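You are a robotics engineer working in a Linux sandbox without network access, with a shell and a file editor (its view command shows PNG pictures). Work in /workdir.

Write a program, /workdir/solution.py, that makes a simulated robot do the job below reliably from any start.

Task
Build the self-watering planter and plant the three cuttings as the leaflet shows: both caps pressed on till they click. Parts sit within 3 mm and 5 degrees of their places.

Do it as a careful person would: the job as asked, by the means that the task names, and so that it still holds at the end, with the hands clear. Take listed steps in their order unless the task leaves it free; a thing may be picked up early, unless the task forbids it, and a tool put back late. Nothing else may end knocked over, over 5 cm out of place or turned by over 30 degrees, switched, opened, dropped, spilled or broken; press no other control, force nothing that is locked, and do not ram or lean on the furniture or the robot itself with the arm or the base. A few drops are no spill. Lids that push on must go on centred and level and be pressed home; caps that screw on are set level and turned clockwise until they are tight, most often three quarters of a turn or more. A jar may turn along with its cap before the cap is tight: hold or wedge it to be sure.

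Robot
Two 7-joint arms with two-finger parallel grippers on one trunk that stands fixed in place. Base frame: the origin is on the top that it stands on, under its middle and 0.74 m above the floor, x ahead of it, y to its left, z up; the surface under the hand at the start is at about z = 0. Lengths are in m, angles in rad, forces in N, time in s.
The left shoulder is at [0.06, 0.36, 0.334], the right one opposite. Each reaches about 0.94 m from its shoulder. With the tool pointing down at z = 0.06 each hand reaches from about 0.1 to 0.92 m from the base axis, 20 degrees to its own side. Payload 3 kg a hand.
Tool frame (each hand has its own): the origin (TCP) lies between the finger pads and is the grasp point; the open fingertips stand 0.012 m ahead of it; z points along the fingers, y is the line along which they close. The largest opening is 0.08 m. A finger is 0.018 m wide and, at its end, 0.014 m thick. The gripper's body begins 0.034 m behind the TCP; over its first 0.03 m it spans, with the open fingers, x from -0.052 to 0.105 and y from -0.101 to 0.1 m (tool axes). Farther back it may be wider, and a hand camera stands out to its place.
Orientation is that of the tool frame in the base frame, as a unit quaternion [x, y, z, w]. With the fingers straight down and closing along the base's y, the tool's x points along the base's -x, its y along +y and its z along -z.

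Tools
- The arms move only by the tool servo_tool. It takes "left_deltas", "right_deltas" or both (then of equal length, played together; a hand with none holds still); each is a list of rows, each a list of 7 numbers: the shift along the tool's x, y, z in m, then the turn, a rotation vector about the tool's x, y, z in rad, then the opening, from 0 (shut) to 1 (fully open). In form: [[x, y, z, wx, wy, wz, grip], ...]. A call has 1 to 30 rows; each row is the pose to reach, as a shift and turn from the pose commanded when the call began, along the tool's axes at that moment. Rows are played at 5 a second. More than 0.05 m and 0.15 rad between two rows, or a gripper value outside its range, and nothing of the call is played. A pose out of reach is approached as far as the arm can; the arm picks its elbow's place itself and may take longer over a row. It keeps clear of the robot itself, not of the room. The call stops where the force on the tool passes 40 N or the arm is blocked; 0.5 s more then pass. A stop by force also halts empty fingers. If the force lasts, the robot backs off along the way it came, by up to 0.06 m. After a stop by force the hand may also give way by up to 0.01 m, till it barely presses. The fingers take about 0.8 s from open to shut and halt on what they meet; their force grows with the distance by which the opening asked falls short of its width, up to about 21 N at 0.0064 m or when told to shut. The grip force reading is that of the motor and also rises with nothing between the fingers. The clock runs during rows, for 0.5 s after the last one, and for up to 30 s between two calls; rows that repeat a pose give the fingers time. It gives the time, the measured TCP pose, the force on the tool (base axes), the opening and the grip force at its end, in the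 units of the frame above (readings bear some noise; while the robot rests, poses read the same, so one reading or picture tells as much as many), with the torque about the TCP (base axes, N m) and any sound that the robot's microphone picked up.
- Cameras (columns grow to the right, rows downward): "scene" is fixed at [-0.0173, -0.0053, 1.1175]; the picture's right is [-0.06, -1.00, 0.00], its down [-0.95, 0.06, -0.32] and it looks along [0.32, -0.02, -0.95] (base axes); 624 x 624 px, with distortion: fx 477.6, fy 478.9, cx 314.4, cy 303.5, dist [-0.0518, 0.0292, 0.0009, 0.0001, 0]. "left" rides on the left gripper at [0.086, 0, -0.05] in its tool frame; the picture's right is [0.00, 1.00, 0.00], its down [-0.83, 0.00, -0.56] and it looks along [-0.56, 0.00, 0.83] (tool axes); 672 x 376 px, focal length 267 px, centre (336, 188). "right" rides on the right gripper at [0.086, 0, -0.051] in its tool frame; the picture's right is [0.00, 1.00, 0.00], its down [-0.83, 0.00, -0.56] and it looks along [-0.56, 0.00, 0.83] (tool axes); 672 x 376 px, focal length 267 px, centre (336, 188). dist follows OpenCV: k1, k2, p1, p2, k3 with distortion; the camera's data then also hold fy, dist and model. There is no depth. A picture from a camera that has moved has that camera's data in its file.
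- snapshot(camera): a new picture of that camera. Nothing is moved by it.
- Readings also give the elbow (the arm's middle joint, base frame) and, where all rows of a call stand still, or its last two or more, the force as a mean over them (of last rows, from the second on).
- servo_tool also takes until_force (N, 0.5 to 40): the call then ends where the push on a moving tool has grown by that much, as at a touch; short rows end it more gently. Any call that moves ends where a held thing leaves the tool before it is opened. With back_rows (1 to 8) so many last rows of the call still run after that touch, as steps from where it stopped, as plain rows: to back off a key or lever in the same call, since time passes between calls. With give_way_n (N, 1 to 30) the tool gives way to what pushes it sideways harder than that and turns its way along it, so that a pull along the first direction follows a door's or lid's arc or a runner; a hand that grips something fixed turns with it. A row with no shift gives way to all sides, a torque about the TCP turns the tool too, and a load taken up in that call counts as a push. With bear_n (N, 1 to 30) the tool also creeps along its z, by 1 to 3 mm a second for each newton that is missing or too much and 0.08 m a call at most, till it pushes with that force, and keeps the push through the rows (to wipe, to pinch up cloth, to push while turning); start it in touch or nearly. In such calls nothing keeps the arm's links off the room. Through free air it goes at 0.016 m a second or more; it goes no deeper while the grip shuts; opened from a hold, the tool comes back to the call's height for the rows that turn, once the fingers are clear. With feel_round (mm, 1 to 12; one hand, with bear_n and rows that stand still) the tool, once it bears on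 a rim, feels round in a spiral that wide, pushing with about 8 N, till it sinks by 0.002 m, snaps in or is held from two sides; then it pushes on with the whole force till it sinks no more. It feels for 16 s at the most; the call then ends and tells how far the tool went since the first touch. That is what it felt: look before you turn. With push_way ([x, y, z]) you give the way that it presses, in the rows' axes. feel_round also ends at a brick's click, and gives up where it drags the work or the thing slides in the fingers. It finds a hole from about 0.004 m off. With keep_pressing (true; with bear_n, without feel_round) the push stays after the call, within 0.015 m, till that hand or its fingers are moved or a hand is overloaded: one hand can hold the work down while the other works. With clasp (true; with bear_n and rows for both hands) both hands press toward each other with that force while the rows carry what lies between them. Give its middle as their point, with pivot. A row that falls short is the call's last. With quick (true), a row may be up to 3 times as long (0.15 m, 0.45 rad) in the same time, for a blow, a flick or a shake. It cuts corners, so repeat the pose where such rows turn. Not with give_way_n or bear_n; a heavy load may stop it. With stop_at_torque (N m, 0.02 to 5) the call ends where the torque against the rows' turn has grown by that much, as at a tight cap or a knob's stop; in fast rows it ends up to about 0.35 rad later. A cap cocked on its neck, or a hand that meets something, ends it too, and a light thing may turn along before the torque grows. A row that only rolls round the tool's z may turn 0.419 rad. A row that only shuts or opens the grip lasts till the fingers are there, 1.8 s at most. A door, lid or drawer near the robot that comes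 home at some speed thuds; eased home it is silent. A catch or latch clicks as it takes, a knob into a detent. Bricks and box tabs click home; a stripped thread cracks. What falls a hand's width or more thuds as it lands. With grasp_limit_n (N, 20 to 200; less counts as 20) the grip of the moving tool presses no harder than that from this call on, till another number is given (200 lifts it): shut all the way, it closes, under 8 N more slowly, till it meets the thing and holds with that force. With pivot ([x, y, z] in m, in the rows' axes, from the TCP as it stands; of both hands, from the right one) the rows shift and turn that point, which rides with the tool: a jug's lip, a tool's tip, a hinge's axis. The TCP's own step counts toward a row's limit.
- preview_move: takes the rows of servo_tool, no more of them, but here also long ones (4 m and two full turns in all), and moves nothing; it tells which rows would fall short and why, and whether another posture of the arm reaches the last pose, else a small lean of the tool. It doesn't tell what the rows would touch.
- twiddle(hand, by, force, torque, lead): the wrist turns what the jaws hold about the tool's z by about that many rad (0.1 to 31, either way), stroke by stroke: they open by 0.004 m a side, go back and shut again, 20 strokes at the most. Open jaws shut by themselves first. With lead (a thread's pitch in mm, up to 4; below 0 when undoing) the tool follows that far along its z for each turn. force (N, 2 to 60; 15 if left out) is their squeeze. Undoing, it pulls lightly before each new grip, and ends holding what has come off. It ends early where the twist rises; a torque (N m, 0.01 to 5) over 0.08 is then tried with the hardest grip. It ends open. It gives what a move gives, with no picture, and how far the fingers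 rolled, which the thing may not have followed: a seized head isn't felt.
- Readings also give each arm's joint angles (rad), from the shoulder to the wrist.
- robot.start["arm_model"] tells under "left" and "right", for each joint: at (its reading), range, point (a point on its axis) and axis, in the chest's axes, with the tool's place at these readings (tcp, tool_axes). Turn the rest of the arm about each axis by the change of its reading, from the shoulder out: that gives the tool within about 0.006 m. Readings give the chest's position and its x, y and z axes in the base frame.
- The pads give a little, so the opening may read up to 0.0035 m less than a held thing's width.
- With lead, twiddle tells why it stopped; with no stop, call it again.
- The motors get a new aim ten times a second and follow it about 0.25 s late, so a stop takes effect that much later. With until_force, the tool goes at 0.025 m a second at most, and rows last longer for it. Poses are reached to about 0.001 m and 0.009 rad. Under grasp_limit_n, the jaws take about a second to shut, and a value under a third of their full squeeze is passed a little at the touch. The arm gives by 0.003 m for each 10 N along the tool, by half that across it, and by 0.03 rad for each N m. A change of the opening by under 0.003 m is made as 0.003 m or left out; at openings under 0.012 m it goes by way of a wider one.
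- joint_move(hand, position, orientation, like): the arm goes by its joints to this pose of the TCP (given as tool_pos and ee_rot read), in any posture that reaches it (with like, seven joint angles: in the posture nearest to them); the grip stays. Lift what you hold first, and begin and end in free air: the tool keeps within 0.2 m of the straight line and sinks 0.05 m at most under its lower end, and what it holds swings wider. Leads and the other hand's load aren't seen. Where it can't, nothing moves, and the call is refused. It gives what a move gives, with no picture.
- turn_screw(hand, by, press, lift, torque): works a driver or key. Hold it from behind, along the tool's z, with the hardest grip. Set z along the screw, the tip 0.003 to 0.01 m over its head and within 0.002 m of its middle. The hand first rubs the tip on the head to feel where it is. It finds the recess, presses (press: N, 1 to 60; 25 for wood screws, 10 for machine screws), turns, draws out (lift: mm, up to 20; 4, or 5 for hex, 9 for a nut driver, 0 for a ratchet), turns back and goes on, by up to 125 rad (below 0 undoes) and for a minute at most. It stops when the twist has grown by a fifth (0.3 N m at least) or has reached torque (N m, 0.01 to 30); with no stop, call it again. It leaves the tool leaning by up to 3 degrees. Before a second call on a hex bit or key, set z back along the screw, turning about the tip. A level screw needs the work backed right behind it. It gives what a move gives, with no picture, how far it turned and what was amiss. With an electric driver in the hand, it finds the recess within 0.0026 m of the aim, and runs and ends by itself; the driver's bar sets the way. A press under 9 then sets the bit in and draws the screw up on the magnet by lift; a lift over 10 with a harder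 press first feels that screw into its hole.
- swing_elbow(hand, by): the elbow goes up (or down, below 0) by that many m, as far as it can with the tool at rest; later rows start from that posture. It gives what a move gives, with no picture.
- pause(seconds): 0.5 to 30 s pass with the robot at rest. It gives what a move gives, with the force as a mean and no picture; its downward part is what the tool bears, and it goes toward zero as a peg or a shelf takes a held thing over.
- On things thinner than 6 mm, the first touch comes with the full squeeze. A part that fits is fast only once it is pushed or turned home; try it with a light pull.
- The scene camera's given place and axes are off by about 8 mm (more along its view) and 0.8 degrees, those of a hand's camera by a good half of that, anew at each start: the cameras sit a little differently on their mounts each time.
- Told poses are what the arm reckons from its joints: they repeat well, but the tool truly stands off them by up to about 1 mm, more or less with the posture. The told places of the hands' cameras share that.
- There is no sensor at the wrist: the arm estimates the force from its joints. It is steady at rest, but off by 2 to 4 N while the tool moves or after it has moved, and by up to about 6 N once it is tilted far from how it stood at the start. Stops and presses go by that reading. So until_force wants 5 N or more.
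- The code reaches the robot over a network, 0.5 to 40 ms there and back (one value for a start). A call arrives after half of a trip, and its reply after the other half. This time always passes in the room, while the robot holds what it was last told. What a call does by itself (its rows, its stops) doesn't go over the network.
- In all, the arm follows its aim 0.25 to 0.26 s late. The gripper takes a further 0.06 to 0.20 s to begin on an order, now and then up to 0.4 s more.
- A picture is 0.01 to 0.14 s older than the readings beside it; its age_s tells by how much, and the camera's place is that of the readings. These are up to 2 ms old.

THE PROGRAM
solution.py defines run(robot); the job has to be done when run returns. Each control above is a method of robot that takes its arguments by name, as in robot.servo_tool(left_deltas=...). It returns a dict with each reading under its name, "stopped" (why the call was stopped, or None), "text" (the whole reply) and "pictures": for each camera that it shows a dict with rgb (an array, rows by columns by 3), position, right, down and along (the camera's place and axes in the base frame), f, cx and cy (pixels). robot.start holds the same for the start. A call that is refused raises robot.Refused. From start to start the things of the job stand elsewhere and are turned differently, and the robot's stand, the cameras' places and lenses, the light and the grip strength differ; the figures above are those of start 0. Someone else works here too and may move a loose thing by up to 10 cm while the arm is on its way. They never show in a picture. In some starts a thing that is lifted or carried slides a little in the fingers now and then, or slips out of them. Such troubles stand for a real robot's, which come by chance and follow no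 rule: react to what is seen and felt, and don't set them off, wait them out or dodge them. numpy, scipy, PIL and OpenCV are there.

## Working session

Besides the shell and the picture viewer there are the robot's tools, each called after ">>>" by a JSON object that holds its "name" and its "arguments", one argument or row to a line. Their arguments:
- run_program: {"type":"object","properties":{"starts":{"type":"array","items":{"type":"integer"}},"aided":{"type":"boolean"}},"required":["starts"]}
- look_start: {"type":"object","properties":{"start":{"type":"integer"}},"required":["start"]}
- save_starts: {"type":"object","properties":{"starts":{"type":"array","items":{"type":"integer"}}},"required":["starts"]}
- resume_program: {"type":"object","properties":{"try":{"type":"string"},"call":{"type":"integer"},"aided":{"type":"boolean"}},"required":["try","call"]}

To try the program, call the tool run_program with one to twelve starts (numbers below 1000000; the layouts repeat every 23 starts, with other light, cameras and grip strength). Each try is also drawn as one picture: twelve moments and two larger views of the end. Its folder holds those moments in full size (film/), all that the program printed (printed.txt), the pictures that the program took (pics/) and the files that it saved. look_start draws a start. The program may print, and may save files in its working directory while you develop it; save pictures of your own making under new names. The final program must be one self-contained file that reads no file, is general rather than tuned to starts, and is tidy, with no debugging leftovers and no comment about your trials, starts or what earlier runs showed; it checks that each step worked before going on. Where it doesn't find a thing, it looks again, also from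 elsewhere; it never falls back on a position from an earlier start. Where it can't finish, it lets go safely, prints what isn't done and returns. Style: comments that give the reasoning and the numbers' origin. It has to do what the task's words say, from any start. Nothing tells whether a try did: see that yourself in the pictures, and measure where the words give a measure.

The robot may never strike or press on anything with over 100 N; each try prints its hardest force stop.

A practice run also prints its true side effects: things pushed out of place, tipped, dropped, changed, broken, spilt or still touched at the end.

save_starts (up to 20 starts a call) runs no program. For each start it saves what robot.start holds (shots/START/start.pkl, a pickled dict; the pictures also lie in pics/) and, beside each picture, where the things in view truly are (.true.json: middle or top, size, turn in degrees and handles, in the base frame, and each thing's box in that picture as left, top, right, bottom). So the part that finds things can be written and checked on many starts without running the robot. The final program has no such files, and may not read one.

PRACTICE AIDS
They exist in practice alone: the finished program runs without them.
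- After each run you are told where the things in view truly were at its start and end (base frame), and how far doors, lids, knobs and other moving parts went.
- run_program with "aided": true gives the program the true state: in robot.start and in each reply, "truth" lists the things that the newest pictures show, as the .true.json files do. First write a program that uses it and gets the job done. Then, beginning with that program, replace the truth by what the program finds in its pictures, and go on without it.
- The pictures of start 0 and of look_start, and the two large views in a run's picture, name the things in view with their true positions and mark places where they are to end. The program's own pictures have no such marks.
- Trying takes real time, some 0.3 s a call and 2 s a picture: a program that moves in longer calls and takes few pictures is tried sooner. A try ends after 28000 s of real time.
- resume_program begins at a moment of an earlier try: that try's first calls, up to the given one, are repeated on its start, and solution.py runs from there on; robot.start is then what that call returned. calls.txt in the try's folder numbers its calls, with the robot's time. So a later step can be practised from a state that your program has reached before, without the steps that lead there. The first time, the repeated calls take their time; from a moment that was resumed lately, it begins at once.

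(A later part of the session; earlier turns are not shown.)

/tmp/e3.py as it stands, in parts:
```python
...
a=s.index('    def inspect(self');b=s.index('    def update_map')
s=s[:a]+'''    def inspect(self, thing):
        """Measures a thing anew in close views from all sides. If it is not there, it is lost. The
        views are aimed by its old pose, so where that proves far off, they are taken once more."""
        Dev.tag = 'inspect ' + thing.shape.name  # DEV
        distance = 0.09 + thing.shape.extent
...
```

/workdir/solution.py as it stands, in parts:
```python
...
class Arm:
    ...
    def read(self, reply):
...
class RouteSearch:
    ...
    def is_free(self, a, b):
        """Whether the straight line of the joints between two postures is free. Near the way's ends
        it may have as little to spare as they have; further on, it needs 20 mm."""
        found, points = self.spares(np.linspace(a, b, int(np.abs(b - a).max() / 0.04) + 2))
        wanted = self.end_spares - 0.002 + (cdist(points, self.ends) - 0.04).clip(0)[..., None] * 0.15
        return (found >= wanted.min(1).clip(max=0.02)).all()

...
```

```bash
cd /workdir && cat src/a_head.py
```

```text
"""Builds the self-watering planter of the leaflet with two arms and their hand cameras.

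The hands first photograph the whole table, calibrate their cameras on the trough and find
every part. Then the parts go in one by one, in the leaflet's order. Each is measured again from
close by, gripped, measured in the fingers, fed into its place with a force stop, and looked at
once it is released. A part that lies on its side, or that cannot be taken the way it has to go
in, is first stood on a free spot of the table.

Lengths are in m and angles in rad, except where a number is multiplied by MM or DEG. A pose is a
4 x 4 matrix. The parts' measures were taken from pictures of the parts.
"""
import re
from contextlib import suppress
from functools import cached_property, lru_cache

import cv2
import numpy as np
from scipy.ndimage import gaussian_filter1d, map_coordinates
from scipy.spatial import ConvexHull, cKDTree
from scipy.spatial.distance import cdist
from scipy.spatial.transform import Rotation

MM = 0.001
DEG = np.pi / 180
UP = np.array([0.0, 0.0, 1.0])


class Trouble(Exception):
    """A step did not go as planned. The caller looks again and tries anew."""


class NoWay(Trouble):
    """An arm finds no free way to where it should go. It has not moved."""


class Blocked(Trouble):
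    """An arm has met something, or cannot go on."""


class DeadEnd(Trouble):
    """Trying anew would not help."""


class Slip(Trouble):
    """The held thing has left this arm's fingers."""

    def __init__(self, arm):
        super().__init__(f"a part slipped out of the {arm.side} hand")
        self.arm = arm


# ----------------------------------------------------------------------------- poses

def pose_of(position=(0, 0, 0), rotation=None):
    pose = np.eye(4)
    pose[:3, 3] = position
    if rotation is not None:
        pose[:3, :3] = rotation
    return pose


def trued(pose):
    """The pose with its axes made exactly square."""
    return pose_of(pose[:3, 3], Rotation.from_matrix(pose[:3, :3]).as_matrix())


def turn(x=0.0, y=0.0, z=0.0):
    """The pose that turns by this rotation vector."""
    return pose_of(rotation=cv2.Rodrigues(np.array([x, y, z], float))[0])


def turns_about(axis, angles):
    """The poses that turn by these angles about x (0), y (1) or z (2)."""
    poses = np.tile(np.eye(4), (len(angles), 1, 1))
    i, j = (axis + 1) % 3, (axis + 2) % 3
    poses[:, i, i] = poses[:, j, j] = np.cos(angles)
    poses[:, j, i], poses[:, i, j] = np.sin(angles), -np.sin(angles)
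    return poses


def moved(pose, by):
    """The pose (or poses) shifted along the base axes."""
    pose = pose.copy()
    pose[..., :3, 3] += by
    return pose


def placed(pose, points):
    return np.asarray(points) @ pose[:3, :3].T + pose[:3, 3]


def inverse(pose):
    back = np.zeros_like(pose)
    back[..., :3, :3] = pose[..., :3, :3].swapaxes(-1, -2)
    back[..., :3, 3:] = -back[..., :3, :3] @ pose[..., :3, 3:]
    back[..., 3, 3] = 1
    return back


def rotation_vector(rotation):
    return Rotation.from_matrix(rotation).as_rotvec()


def unit(vector):
    vector = np.asarray(vector, float)
    return vector / np.maximum(np.linalg.norm(vector, axis=-1, keepdims=True), 1e-12)


def yaw_of(pose):
    return np.arctan2(pose[1, 0], pose[0, 0])


def tilt_of(pose):
    return np.arccos(np.clip(pose[2, 2], -1, 1))


def wrapped(angle):
    return (angle + np.pi) % (2 * np.pi) - np.pi


def levelled(pose):
    """The upright pose on the table under this one."""
    return pose_of(pose[:3, 3] * [1, 1, 0]) @ turn(z=yaw_of(pose))


def gap_between(a, b):
    """How far apart two poses are, and by what angle."""
    return np.linalg.norm(a[:3, 3] - b[:3, 3]), np.linalg.norm(rotation_vector(a[:3, :3].T @ b[:3, :3]))


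def between(a, b, share):
    """The pose that lies this share of the way from a to b."""
    twist = rotation_vector(a[:3, :3].T @ b[:3, :3])
    return moved(a @ turn(*(twist * share)), (b[:3, 3] - a[:3, 3]) * share)


def tool_pose(position, yaw=0.0, pitch=0.0):
    """Fingers down, the camera toward -x; then pitched about the line along which the fingers
    close (above 0 the camera rises over the TCP), and turned about the vertical."""
    return pose_of(position) @ turn(z=yaw) @ turn(y=pitch + np.pi)
```

```bash
cd /workdir && grep -n "DEV" src/*.py | cut -c1-200; cat > /tmp/flk.py <<'EOF'
import ast, builtins, symtable, re, collections
src=open('/workdir/solution.py').read()
tree=ast.parse(src)
top=symtable.symtable(src,'s','exec')
glob={s.get_name() for s in top.get_symbols() if s.is_assigned() or s.is_imported() or s.is_namespace()}
def walk(t,path):
    for s in t.get_symbols():
        if s.is_global() and s.is_referenced() and s.get_name() not in glob and not hasattr(builtins,s.get_name()):
            print('UNDEFINED',path,s.get_name())
        if t.get_type().name=='FUNCTION' if hasattr(t.get_type(),'name') else t.get_type()=='function':
            if s.is_local() and not s.is_referenced() and s.get_name() not in('_','self','cls','.0'):
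                # maybe used in child
                def used(c):
                    return any((x.get_name()==s.get_name() and x.is_free()) for x in c.get_symbols()) or any(used(k) for k in c.get_children())
                if not any(used(c) for c in t.get_children()):
                    print('unused local',path,s.get_name(), 'param' if s.is_parameter() else '')
    for c in t.get_children(): walk(c,path+'.'+c.get_name())
walk(top,'')
words=collections.Counter(re.findall(r'[A-Za-z_]\w*',src))
names=collections.Counter()
for n in ast.walk(tree):
    if isinstance(n,ast.Name) and isinstance(n.ctx,ast.Load): names[n.id]+=1
    if isinstance(n,ast.Attribute) and isinstance(n.ctx,ast.Load): names[n.attr]+=1
for n in ast.walk(tree):
    if isinstance(n,(ast.FunctionDef,ast.ClassDef)) and not n.name.startswith('__') and names[n.name]==0: print('unused def',n.name,n.lineno)
    if isinstance(n,ast.Attribute) and isinstance(n.ctx,ast.Store) and names[n.attr]==0: print('unused attr',n.attr,n.lineno)
for g in glob:
    if names[g]==0: print('unused global',g)
EOF
./py /tmp/flk.py
```

```text
src/c_arm.py:211:            if np.abs(self.joints - like).max() > 0.08: note('  posture', self.side, (self.joints - like) / DEG, like)  # DEV
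src/f_find.py:227:    find.log = []  # DEV
src/f_find.py:243:        find.log.append((whole, merit, *thing.middle / MM, tilt_of(thing.pose) / DEG))  # DEV
src/g_crew.py:42:            Dev.noway(self, arm, joints)  # DEV
src/g_crew.py:45:        if pose is not None: note('  arrived', len(route), (arm.pose - pose)[:3, 3] / MM, gap_between(arm.pose, pose)[1] / DEG)  # DEV
src/g_crew.py:76:            if thing.lost: note('  MISSED', thing.shape.name, thing.middle / MM, Dev.err(thing))  # DEV
src/g_crew.py:96:            note('  view cost', _)  # DEV
src/g_crew.py:102:                note('  view failed', __import__('sys').exc_info()[1])  # DEV
src/g_crew.py:104:        note('  no view', cameras[0, :3, 3] / MM)  # DEV
src/g_crew.py:143:        Dev.tag = 'survey'  # DEV
src/g_crew.py:158:        note('table', self.planner.table.ravel() / MM)  # DEV
src/g_crew.py:164:                Dev.tag = 'calib'  # DEV
src/g_crew.py:169:                note('calib', support, [a.camera_error[:3, 3] / MM for a in self.arms], self.trough.pose[:3, 3] / MM)  # DEV
src/g_crew.py:190:            if found is not False and found is not np.False_: note('find', thing.shape.name, found and (found.middle / MM).round(), found and found.sure, Dev.top(), found and Dev.err
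src/g_crew.py:195:        Dev.tag = 'inspect ' + thing.shape.name  # DEV
src/g_crew.py:205:            note('inspect', thing.shape.name, len(views), found and (found.middle / MM).round(), Dev.top(), Dev.err(thing))  # DEV
src/g_crew.py:227:                Dev.tag = 'near ' + lost[0].shape.name  # DEV
src/g_crew.py:232:                Dev.tag = 'sweep'  # DEV
src/g_crew.py:248:        note('  measure', thing.shape.name, support, count, colour, (trial.pose - thing.pose)[:3, 3] / MM, 'err', Dev.err(trial))  # DEV
src/h_job.py:109:            change = inverse(view.tool) @ thing.pose @ inverse(arm.hold)  # DEV
src/h_job.py:110:            note('  hold', slide / MM, support, count, change[:3, 3] / MM, rotation_vector(change[:3, :3]) / DEG, 'err', Dev.err(thing))  # DEV
src/h_job.py:123:        Dev.tag = 'pick ' + thing.shape.name  # DEV
src/h_job.py:142:        note('  width', arm.width / MM)  # DEV
src/h_job.py:152:        Dev.tag = 'lifted ' + thing.shape.name  # DEV
src/h_job.py:161:        Dev.tag = 'hover ' + shape.name  # DEV
src/h_job.py:174:                note('  early touch', (arm.pose - goal)[:3, 3] / MM, arm.force)  # DEV
src/h_job.py:196:            note('TROUBLE', slip, 'over its place')  # DEV
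src/h_job.py:217:        Dev.tag = 'left ' + thing.shape.name  # DEV
src/h_job.py:220:        note('  TRUE', Dev.rec(thing), step and step.miss(thing) / MM)  # DEV
src/h_job.py:231:        note('  centre', step.miss(thing) / MM)  # DEV
src/h_job.py:238:            note('  refed', (arm.pose - goal)[:3, 3] / MM, arm.force)  # DEV
src/h_job.py:260:        note('  fed', touched, (arm.pose - goal)[:3, 3] / MM, arm.force)  # DEV
src/h_job.py:263:            note('  felt', (arm.pose - goal)[:3, 3] / MM, arm.force)  # DEV
src/h_job.py:275:        seat = step.place.nearest(thing.shape, thing.pose)  # DEV
src/h_job.py:285:        note('  sits', thing.shape.name, support, count, colour, (trial.pose - seat)[:3, 3] / MM, gap_between(trial.pose, seat)[1] / DEG, 'err', Dev.err(trial))  # DEV
src/h_job.py:296:        Dev.tag = 'push ' + thing.shape.name  # DEV
src/h_job.py:308:            note('  pushed', (arm.pose - goal)[:3, 3] / MM, arm.force)  # DEV
src/h_job.py:310:            self.look(arm)  # DEV
src/h_job.py:317:        Dev.tag = 'press ' + cap.shape.name  # DEV
src/h_job.py:330:                note('  pressed', force, (arm.pose - way.goal)[:3, 3] / MM, arm.force, arm.snapped)  # DEV
src/h_job.py:385:        note('TROUBLE', trouble); Dev.trouble()  # DEV
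src/h_job.py:426:                note('PLAN straighten', thing.shape.name, plan.arm.side, step.miss(thing) / MM, Dev.pit(plan.pick), plan.cost)  # DEV
src/h_job.py:432:        note('PLAN', plan.thing.shape.name, plan.arm.side, plan.thing.middle / MM, 'g', plan.thing.shape.grips.index(plan.grip), Dev.pit(plan.pick), Dev.pit(plan.put), plan.cost, plan
src/h_job.py:435:            Dev.tag = 'before deck'  # DEV
src/h_job.py:447:        Dev.tag = 'check'  # DEV
src/h_job.py:491:    Dev.things = lambda: builder.things  # DEV
src/h_job.py:495:        note(traceback.format_exc())  # DEV
unused local .lathed at param
unused local .block ys param
unused local .block zs param
unused local .Arm.rows back 
unused local .Arm.rows grip 
unused local .fixed_balls arms param
unused local .fixed_balls bracket 
unused local .fixed_balls post 
unused local .Planner.all shape param
unused local .Planner.room without param
unused local .Planner.poke top 
unused local .Planner.poke goals 
unused local .Planner.free_spots ys 
unused local .View.nearest_edges line 
unused local .View.nearest_edges aside 
unused local .View.nearest_edges image 
unused local .align others param
unused local .calibrate shift 
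unused local .calibrate reach 
unused local .calibrate both 
unused local .Crew.others thing param
unused local .Crew.look_round target param
unused local .Crew.look_round thing param
unused local .Crew.sweep xs 
unused local .Crew.survey.rows arm param
unused local .Builder.sits lean 
unused local .Builder.sits spin 
unused def run 2506
unused global run
```

```bash
cd /workdir && cat > /tmp/flk2.py <<'EOF'
import ast
src=open('/workdir/solution.py').read()
tree=ast.parse(src)
for f in ast.walk(tree):
    if isinstance(f,ast.FunctionDef):
        st={n.id for n in ast.walk(f) if isinstance(n,ast.Name) and isinstance(n.ctx,ast.Store)}|{a.arg for a in f.args.args}
        ld={n.id for n in ast.walk(f) if isinstance(n,ast.Name) and isinstance(n.ctx,ast.Load)}
        u=st-ld-{'_','self'}
        if u: print(f.name,f.lineno,u)
EOF
./py /tmp/flk2.py; sed -n 1,520p src/h_job.py | sed '/# DEV$/d'
```

```text
# ----------------------------------------------------------------------------- the job

CAPS = (FILLER_CAP, GAUGE_CAP)
TOUCH = 6       # N; the force reading strays by up to 4 N while the tool moves


class Step:
    """One part's place: at this point (mm) in the frame of the thing that the step base has fitted.
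    From where the part first meets its hole or neck it sinks by sink; from above all round it, by
    depth. It has gone in once it stands no more than proud over its place. A part that its hole
    does not centre may be left as far off as play."""

    def __init__(self, shape, base, at, sink=0, depth=None, proud=3, play=np.inf):
        self.shape, self.base, self.at = shape, base, np.array(at) * MM
        self.sink, self.lift = sink * MM, (depth or sink) * MM + HOVER
        self.proud, self.play = proud * MM, play * MM
        self.thing = None

    @property
    def guide(self):
        """The thing by which the place is measured. So that the play of pot and cutting does not
        add up, a cutting goes by the deck."""
        return (self.base.base if self.shape is CUTTING else self.base).thing

    @property
    def seat(self):
        base = self.base.thing.pose if self.base.thing else self.base.seat
        return base @ pose_of(self.at)

    @property
    def place(self):
        return Place(self.seat, self.lift, self.shape.turns)

    def holds(self, thing):
        """Whether the thing is down in this place. A part that has missed its hole stands at least
        7 mm too high. Only a cutting is free to turn, and the task allows 5 degrees."""
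        off = inverse(self.place.nearest(self.shape, thing.pose)) @ thing.pose
        rise = np.abs((placed(off, self.shape.corners) - self.shape.corners)[:, 2]).max()
        return bool(rise < 0.004 and np.hypot(*off[:2, 3]) < (0.01 if self.shape is DECK else 0.005)
                    and tilt_of(off) < 5 * DEG and abs(yaw_of(off)) < 3.5 * DEG)

    def miss(self, thing):
        """How far the thing's middle is off to the side."""
        return np.hypot(*(thing.middle - placed(self.seat, self.shape.middle))[:2])

    def met_by(self, thing):
        """Whether the thing may stay as it is. 0.7 mm are allowed for the measurement."""
        return self.holds(thing) and self.miss(thing) < self.play + 0.0007


def leaflet_steps(trough):
    """The steps in the leaflet's order. A cutting's lower leaf points to the end with the gauge.
    The deck is only 2.5 mm high at its middle when one side is caught on the rim; caps stand
    2 mm high till they click. Of the task's 3 mm, up to 1.5 go to the deck's play in the trough.
    An arch that a jolt tips to the end of its play stays there, with its middle 3 mm off."""
    start = Step(TROUGH, None, (0, 0, 0))
    start.thing = trough
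    deck = Step(DECK, start, (0, 0, 53), sink=7, proud=1.8)
    pots = [Step(POT, deck, (*place, -13), sink=25) for place in POT_PLACES]
    tube = Step(TUBE, deck, (*GAUGE_PLACE, -45), sink=57)
    return [*[Step(WICK, start, (*place, 8), sink=12, depth=52) for place in POT_PLACES],
            deck, Step(FILLER_CAP, deck, (*FILLER_PLACE, 14), sink=11, proud=4), *pots,
            tube, Step(FLOAT, tube, (0, 0, 4), sink=91),
            Step(GAUGE_CAP, tube, (0, 0, 87), sink=8, depth=22, proud=4),
            *[Step(ARCH, deck, (*place, 12), sink=20, play=1.2) for place in ARCH_PLACES],
            *[Step(CUTTING, pot, (0, 0, 4), sink=36, play=1.2) for pot in pots]]


class Builder(Crew):
    """Carries out the steps."""

    def __init__(self, robot):
        super().__init__(robot)
        self.steps = leaflet_steps(self.trough)
        self.checked = False    # the whole planter has been looked at since the last move

    # -- handling

    def enter(self, arm, way):
        self.planner.tried.append((arm, way.goal))
        self.travel(arm, way.gate_joints, way.gate)
        arm.way = way

    def lift(self, arm):
        """Straight up to the top of the hand's way."""
        arm.move(moved(arm.aim, max(arm.way.above[2, 3] - arm.aim[2, 3], 0.001) * UP), pace=0.25)

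    def leave(self, arm):
        """Up and out of the hand's way, into free air."""
        if arm.aim[2, 3] < arm.way.above[2, 3] - 0.003:
            self.lift(arm)
        way, arm.way = arm.way, None
        arm.move(way.gate, pace=0.5)

    def measure_hold(self, arm, view):
        """Fits the held thing to the view. Between the flat pads it can only slide along them, turn
        about the line along which they close and, where it is round, roll. Mostly it has not, so a
        larger slide has to fit clearly better."""
        thing, trials = arm.load, []
        _, _, along, point = (arm.hold @ arm.grip.frame)[:3].T
        frame = view.tool @ pose_of(point) @ turn(y=np.arctan2(along[0], along[2]))
        for slide, handicap in ((0.0005, 0), (0.003, 0.08), (0.007, 0.15)):
            thing.pose = view.tool @ arm.hold
            roll = 0.015 + 12 * slide * (thing.shape is not DECK)
            spread = [slide, 0.0005, slide, 0.015, 0.01 + 15 * slide, roll]
            support, count = align(thing, [view], self.others(), spread, 0.001 + 2 * slide, frame=frame)
            # A few edges are soon matched by chance, so they count for less.
            trials.append((support * count / (count + 15) - handicap, inverse(view.tool) @ thing.pose))
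            if trials[-1][0] > 0.75:
                break
        support, hold = max(trials, key=lambda trial: trial[0])
        arm.hold = hold if support > 0.33 else arm.hold
        thing.pose = view.tool @ arm.hold

    def pick(self, plan):
        """Takes the thing. It is measured from three heights on the way, as it may have been moved."""
        arm, thing, way = plan.arm, plan.thing, plan.pick
        expected, views = thing.pose, []
        self.stand_aside(self.planner.other(arm), plan.aside)
        arm.set_opening(plan.grip.openings[0])
        self.enter(arm, way)
        for slide in (0.003, 0.002):
            views.append(self.look(arm))
            there = self.measure(thing, views[-1:], slide) and self.measure(thing, views, slide)
            thing.lost = not there or gap_between(thing.pose, expected)[0] > 0.012
            if any(other.lost for other in self.things):
                self.planner.tried.pop()
                raise Trouble("something is not where it was")
            arm.move(moved(thing.pose @ inverse(expected) @ way.goal, way.lift * UP))
        thing.set_here = False
        if arm.lower(way.lift, 0.004, TOUCH + 2):
            thing.sure = False
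            raise Trouble(f"the fingers met something on their way to the {thing.shape.name}")
        self.measure(thing, views + [self.look(arm)], 0.001)
        # 20 N is the gentlest grip that there is; 200 lifts the limit.
        arm.set_opening(0, grasp_limit_n=20 if thing.shape is CUTTING else 200)
        if not -0.005 < arm.width - plan.grip.width < 0.003:    # the pads give by up to 3.5 mm
            thing.sure = thing.lost     # either way it is looked for close by
            raise Trouble(f"the fingers did not close on the {thing.shape.name}")
        # Closing has drawn the grip's point into the middle between the pads.
        hold = inverse(arm.pose) @ thing.pose
        arm.hold = moved(hold, [0, -placed(hold, plan.grip.point)[1], 0])
        arm.load, arm.grip, arm.origin = thing, plan.grip, Place(thing.pose, thing.lift)
        thing.held, thing.lost = True, False
        self.lift(arm)
        self.measure_hold(arm, self.look(arm))
        self.leave(arm)
        self.planner.tried.pop()

    def line_up(self, arm, place, sink, step):
        """Brings the held thing to just over its hole. Returns the tool's pose at which it will be
        home. The part and its place are measured in the same pictures, so that errors cancel."""
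        shape = arm.load.shape
        for height in (sink + 0.008, sink + 0.003):
            view = self.look(arm)
            self.measure_hold(arm, view)
            if step and (step.guide.lost or not self.measure(step.guide, [view], 0.001)):
                step.guide.lost = True
                raise Trouble(f"the {step.guide.shape.name} is not where it was")
            goal = (step.place if step else place).nearest(shape, arm.way.goal @ arm.hold) @ inverse(arm.hold)
            if not self.planner.allows(goal, arm.grip.openings[1]):
                raise Trouble(f"the {shape.name} has slid too far in the fingers")
            over = arm.aim[2, 3] - goal[2, 3]
            arm.move(moved(goal, over * UP), pace=0.15)
            if arm.lower(over - height, 0.004, TOUCH + 2):
                break
        return goal

    def put(self, arm, way, place, step=None):
        """Sets the held thing into the place, which is the step's if there is one, and lets go."""
        thing, goal, sink = arm.load, way.goal, step.sink if step else max(place.lift - HOVER, 0.005)
        self.enter(arm, way)
        arm.move(way.above, pace=0.5)
        arm.snapped = False
        try:
            for _ in range(3):
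                goal = self.line_up(arm, place, sink, step)
                if self.feed(arm, goal, sink, step):
                    break
                self.lift(arm)
            else:
                if step:
                    step.base.thing.sure = False
                raise Trouble(f"the {thing.shape.name} does not go into its place")
        except Slip as slip:    # from here it may well have dropped into its place, so it is looked for there first
            print(f"Trouble: {slip}.")
        thing.pose = moved(goal, (arm.pose - goal)[:3, 3] * [1, 1, 0]) @ arm.hold
        thing.lift, thing.clicked, thing.presses = max(way.lift, PICK_LIFT), arm.snapped, 0
        arm.load, thing.held, thing.set_here = None, False, True
        self.let_go(arm, thing, step)
        for _ in range(3):
            if step and thing.sure and step.miss(thing) > step.play:
                self.centre(arm, thing, step)
        self.leave(arm)
        if step and thing.sure:
            self.planner.tried.clear()

    def let_go(self, arm, thing, step):
        """Opens the fingers, lifts them off, and looks whether the thing has stayed in its place.
        What is under strain follows one finger, so the fingers first give it just 2 mm each."""
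        thing.sure = False
        arm.set_opening(arm.grip.width + 0.0042)
        if thing.shape is TUBE and thing.standing and not step:
            arm.lower(0.003, 0.001, TOUCH)      # if its collar rests on the pads, it stays hanging on one
        arm.set_opening(arm.grip.openings[1])
        self.lift(arm)
        views = [self.look(arm)]
        thing.sure = self.sits(thing, step, views) if step else self.measure(thing, views, 0.002)

    def centre(self, arm, thing, step):
        """Takes the thing under the hand, and sets it in the middle of its place. An arch need only
        be tipped upright. A cutting has to be lifted; it may have missed by chance or for hanging
        aslant, so half the miss is allowed for."""
        seat, rise = step.place.nearest(thing.shape, thing.pose), 0.001 * UP
        if thing.shape is CUTTING:
            rise = 0.003 * UP
            arm.hold = moved(arm.hold, arm.hold[:3, :3] @ ((inverse(seat) @ thing.pose)[:3, 3] * [0.5, 0.5, 0]))
        grasp, goal = thing.pose @ inverse(arm.hold), seat @ inverse(arm.hold)
        thing.sure = False
        arm.move(moved(grasp, arm.way.lift * UP), pace=0.25)
        if not arm.lower(arm.way.lift, 0.004, TOUCH):
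            arm.set_opening(0)
            arm.move(moved(grasp, rise), moved(goal, rise), pace=0.05)
            arm.lower(rise[2] + 0.003, 0.001, TOUCH)
            thing.pose = goal @ arm.hold
            self.let_go(arm, thing, step)

    def straighten(self, plan, step):
        """Goes back to a part that is down in its place but off its middle, and centres it."""
        arm = plan.arm
        self.stand_aside(self.planner.other(arm), plan.aside)
        arm.set_opening(plan.grip.openings[0])
        self.enter(arm, plan.pick)
        arm.grip, arm.hold = plan.grip, plan.hold
        self.centre(arm, plan.thing, step)
        self.leave(arm)

    def feed(self, arm, goal, sink, step):
        """Lowers the held thing, from just over its hole, till it bears. True if it is then home.
        Where it stops short, it stands on the rim, and the hand feels round for the hole."""
        def height():
            return arm.pose[2, 3] - goal[2, 3]

        proud = step.proud if step else 0.004
        touched = arm.lower(0.006, 0.001, TOUCH) or arm.lower(sink + 0.003, 0.0015, TOUCH)
        if height() > proud:
            arm.play([arm.aim] * 3, bear_n=8, feel_round=3, push_way=(-arm.aim[2, :3]).tolist())
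        if height() < proud:
            return touched or not step
        # It may have slid up between the fingers, or down.
        hold = arm.hold
        self.measure_hold(arm, self.look(arm))
        return (arm.pose @ arm.hold - goal @ hold)[2, 3] < proud

    def sits(self, thing, step, views):
        """Whether the views show the thing in the step's place. An arch may lean in its sockets by
        up to 3 degrees."""
        shape, others = thing.shape, self.others(thing)
        trials = [Thing(shape, thing.pose @ turn(x=tip * DEG)) for tip in ((0, -2.5, 2.5) if shape is ARCH else (0,))]
        if shape is CUTTING and len(views) > 1:
            spin_by_leaves(trials[0], views, others, self.planner.table)
        lean = 0.025 if shape in (ARCH, DECK) else 0.008
        spin = 0.08 if shape is CUTTING else 0.002 / shape.extent * bool(shape.turns)
        fits = [align(trial, views, others, [0.001, 0.001, 0.002, lean, lean, spin],
                      0.004 + lean * shape.height, frame=thing.pose) for trial in trials]
        (support, count), trial = max(fits), trials[fits.index(max(fits))]
        colour = colour_shown(trial, views, others)
        if count >= 20 and not (borne_out(support, colour) and step.holds(trial)):
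            return False
        thing.pose = trial.pose if count >= 20 else thing.pose
        return True

    def push(self, arm, way, place):
        """Pushes a thing along with the held tube, and puts the tube away."""
        thing = place.thing
        self.enter(arm, way)
        arm.move(way.above, pace=0.5)
        view = self.look(arm)
        self.measure_hold(arm, view)
        if thing.lost or not self.measure(thing, [view], 0.002):
            thing.lost = True
            raise Trouble(f"the {thing.shape.name} is not where it was")
        goal = moved(way.goal, (Push(thing, place.shift).pose - way.goal @ arm.hold)[:3, 3])
        arm.move(moved(goal, way.lift * UP), pace=0.25)
        thing.sure = thing.set_here = False     # it is looked for round the push's end
        if not arm.lower(way.lift, 0.003, TOUCH):
            arm.creep(place.shift, 0.003, TOUCH)
            thing.pose = moved(thing.pose, 0.9 * (arm.pose - goal)[:3, 3] * [1, 1, 0])
            arm.move(goal, pace=0.25)
        self.leave(arm)
        self.set_aside(arm)

    def press(self, cap):
        """Presses the cap with the shut fingertips, harder each time, till it is heard to snap."""
        arm, way, aside = self.planner.poke(cap)
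        self.stand_aside(self.planner.other(arm), aside)
        arm.set_opening(0)
        self.enter(arm, way)
        before = cap.pose
        self.measure(cap, [self.look(arm)], 0.001)
        above = moved(way.above, (cap.pose - before)[:3, 3])
        arm.move(above, pace=0.3)
        arm.snapped = False
        # The arm gives by up to 12 mm at 40 N. It stops 0.25 s late, so longer strides press harder still.
        for force, stride in ((15, 0.001), (25, 0.001), (35, 0.001), (40, 0.002)):
            if not arm.snapped:
                arm.lower(way.lift + 0.012, stride, force)
                arm.move(above, pace=0.25)
        cap.clicked, cap.presses = arm.snapped, cap.presses + (not arm.snapped)
        self.leave(arm)
        if not cap.clicked:
            raise Trouble(f"the {cap.shape.name} did not click")

    # -- when something has gone wrong

    def set_aside(self, arm, skip=0):
        """Puts the held thing on a free spot or back where it was, passing over so many of these
        places. If there is no such way, it is lowered where it is till it bears."""
        thing = arm.load
        thing.pose = arm.pose @ arm.hold
        attitudes = [True] if thing.shape is DECK else [True] * (thing.standing and thing.shape.stands) + [False]
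        places = [Place(thing.set_down(spot, upright), HOVER, 0, spot=True)
                  for upright in attitudes for spot in self.planner.free_spots(thing)]
        for place in places + [arm.origin] if thing.shape.stands else [arm.origin] + places:
            way = self.planner.way_down(arm, place)
            skip -= bool(way)
            if skip < 0:
                self.put(arm, way, place)
                thing.sure = thing.set_here = False     # the trouble may have come from a false idea of it
                return
        arm.way = Way(arm.aim, 0)
        with suppress(Trouble):
            arm.lower(arm.aim[2, 3], 0.004, TOUCH)
        arm.set_opening(arm.grip.openings[0])
        self.mislay(arm)

    def mislay(self, arm):
        """Notes that the hand's load has left it and lies somewhere below."""
        thing, arm.load = arm.load, None
        thing.pose = arm.pose @ arm.hold
        thing.pose = moved(thing.pose, -thing.bottom * UP)
        thing.held, thing.lost, thing.sure, thing.lift = False, True, True, PICK_LIFT

    def recover(self):
        """Brings both hands, empty, into free air."""
        for arm in self.arms:
            for attempt in range(4):
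                try:
                    if arm.load and arm.width < arm.grip.width - 0.005:
                        self.mislay(arm)
                    if not arm.load and arm.width > arm.opening + 0.003:      # shut on something else
                        arm.set_opening(arm.width + 0.012)
                    if arm.way:
                        self.leave(arm)
                    if arm.load:
                        self.set_aside(arm, attempt if attempt < 3 else np.inf)
                except Trouble as trouble:
                    self.report(trouble)

    def report(self, trouble):
        print(f"Trouble: {trouble}.")
        if isinstance(trouble, Slip) and trouble.arm.load:
            self.mislay(trouble.arm)

    # -- the steps

    def early_move(self):
        """Parts that stand close to the trough may be hemmed in once the planter has grown. The
        plan that takes the next such part away while that is easier; or None."""
        planter = [Thing(step.shape, step.seat) for step in self.steps]
        shapes = [step.shape for step in self.steps]
        for thing in self.things:
            beside = (np.abs(placed(inverse(self.trough.pose), thing.middle)[:2]) < [0.33, 0.21]).all()
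            if beside and thing.shape.stands and not (thing.fitted or thing.shape is DECK) and thing.early_moves:
                first = shapes.index(thing.shape)
                gone = [other for other in self.things if other.shape in shapes[:first]]
                move = self.planner.early_move(thing, self.steps[first].place,
                                               planter[:first + shapes.count(thing.shape) - 1], gone)
                thing.early_moves = thing.early_moves - 1 if move else 0
                if move:
                    return move
        return None

    def advance(self, step):
        """One move toward getting the step done; or, if a part is in its place, the step's end."""
        place = step.place
        loose = [thing for thing in self.planner.all(step.shape) if not thing.fitted]
        for thing in loose:
            if step.met_by(thing) and thing.presses < 2:
                if step.shape in CAPS and not thing.clicked:
                    self.press(thing)
                if step.shape is DECK:      # feeling for the rim may have dragged the trough along
                    self.shift(self.trough, levelled(thing.pose))
                if step.shape not in (ARCH, CUTTING):
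                    thing.pose = step.seat
                step.thing, thing.fitted = thing, True
                return
        self.checked = False
        for thing in loose:
            plan = step.holds(thing) and not step.met_by(thing) and self.planner.transfer(thing)
            if plan:
                return self.straighten(plan, step)
        plan = (step.shape is DECK and self.early_move()) or self.planner.next_move(loose, place)
        if not plan:
            loose[0].sure = False
            raise Trouble(f"no grip is to be had on the {step.shape.name}")
        if step.shape is DECK and plan.place is place:
            # The deck will hide the trough, so the hand measures that from the same posture beforehand.
            self.stand_aside(self.planner.other(plan.arm), plan.aside)
            self.travel(plan.arm, plan.put.gate_joints, plan.put.gate)
            self.measure(self.trough, [self.look(plan.arm)], 0.003)
        self.pick(plan)
        if isinstance(plan.place, Push):
            self.push(plan.arm, plan.put, plan.place)
        else:
            self.put(plan.arm, plan.put, plan.place, step if plan.place is place else None)

    def check(self):
        """Looks at the finished planter from all sides. What does not seem to sit gets a closer look."""
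        views = self.look_round(self.trough.middle + 0.06 * UP, 0.2, 0.25, 4)
        self.measure(self.planner.all(DECK)[0], views, 0.001)
        for step in self.steps:
            step.thing.sure = step.shape in (WICK, FLOAT) or self.sits(step.thing, step, views)     # those are covered
        self.checked = True

    def build(self):
        self.survey()
        troubles = 0
        for _ in range(8 * len(self.steps)):
            try:
                self.update_map()
                for step in self.steps:
                    # A part that has been knocked since is set anew, unless it is latched or carries others.
                    fast = any(other.base is step and other.thing for other in self.steps)
                    if step.thing and not (step.met_by(step.thing) or fast or step.thing.clicked):
                        step.thing.fitted, step.thing = False, None
                step = next((step for step in self.steps if not step.thing), None)
                if step:
                    self.advance(step)
                elif self.checked:
                    return
                else:
                    self.check()
            except Trouble as trouble:
                troubles += 1
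                if troubles > 20 or isinstance(trouble, DeadEnd):
                    raise
                self.report(trouble)
                self.recover()

    def finish(self):
        """Leaves the hands empty and clear, and tells what is not done."""
        self.recover()
        for arm in self.arms:
            with suppress(Trouble):
                self.stand_aside(arm, self.planner.rest(arm))
        left = [step.shape.name for step in self.steps if not (step.thing and step.holds(step.thing))]
        print(f"Not done: {', '.join(left)}." if left else "The planter is built and planted.")


def run(robot):
    builder = Builder(robot)
    try:
        builder.build()
    except Exception as trouble:    # whatever it is, the hands still have to let go safely
        builder.report(trouble)
    builder.finish()
```

```bash
cd /workdir && cp solution.py bak/solution_clean_040.py
```

```text
(no output)
```

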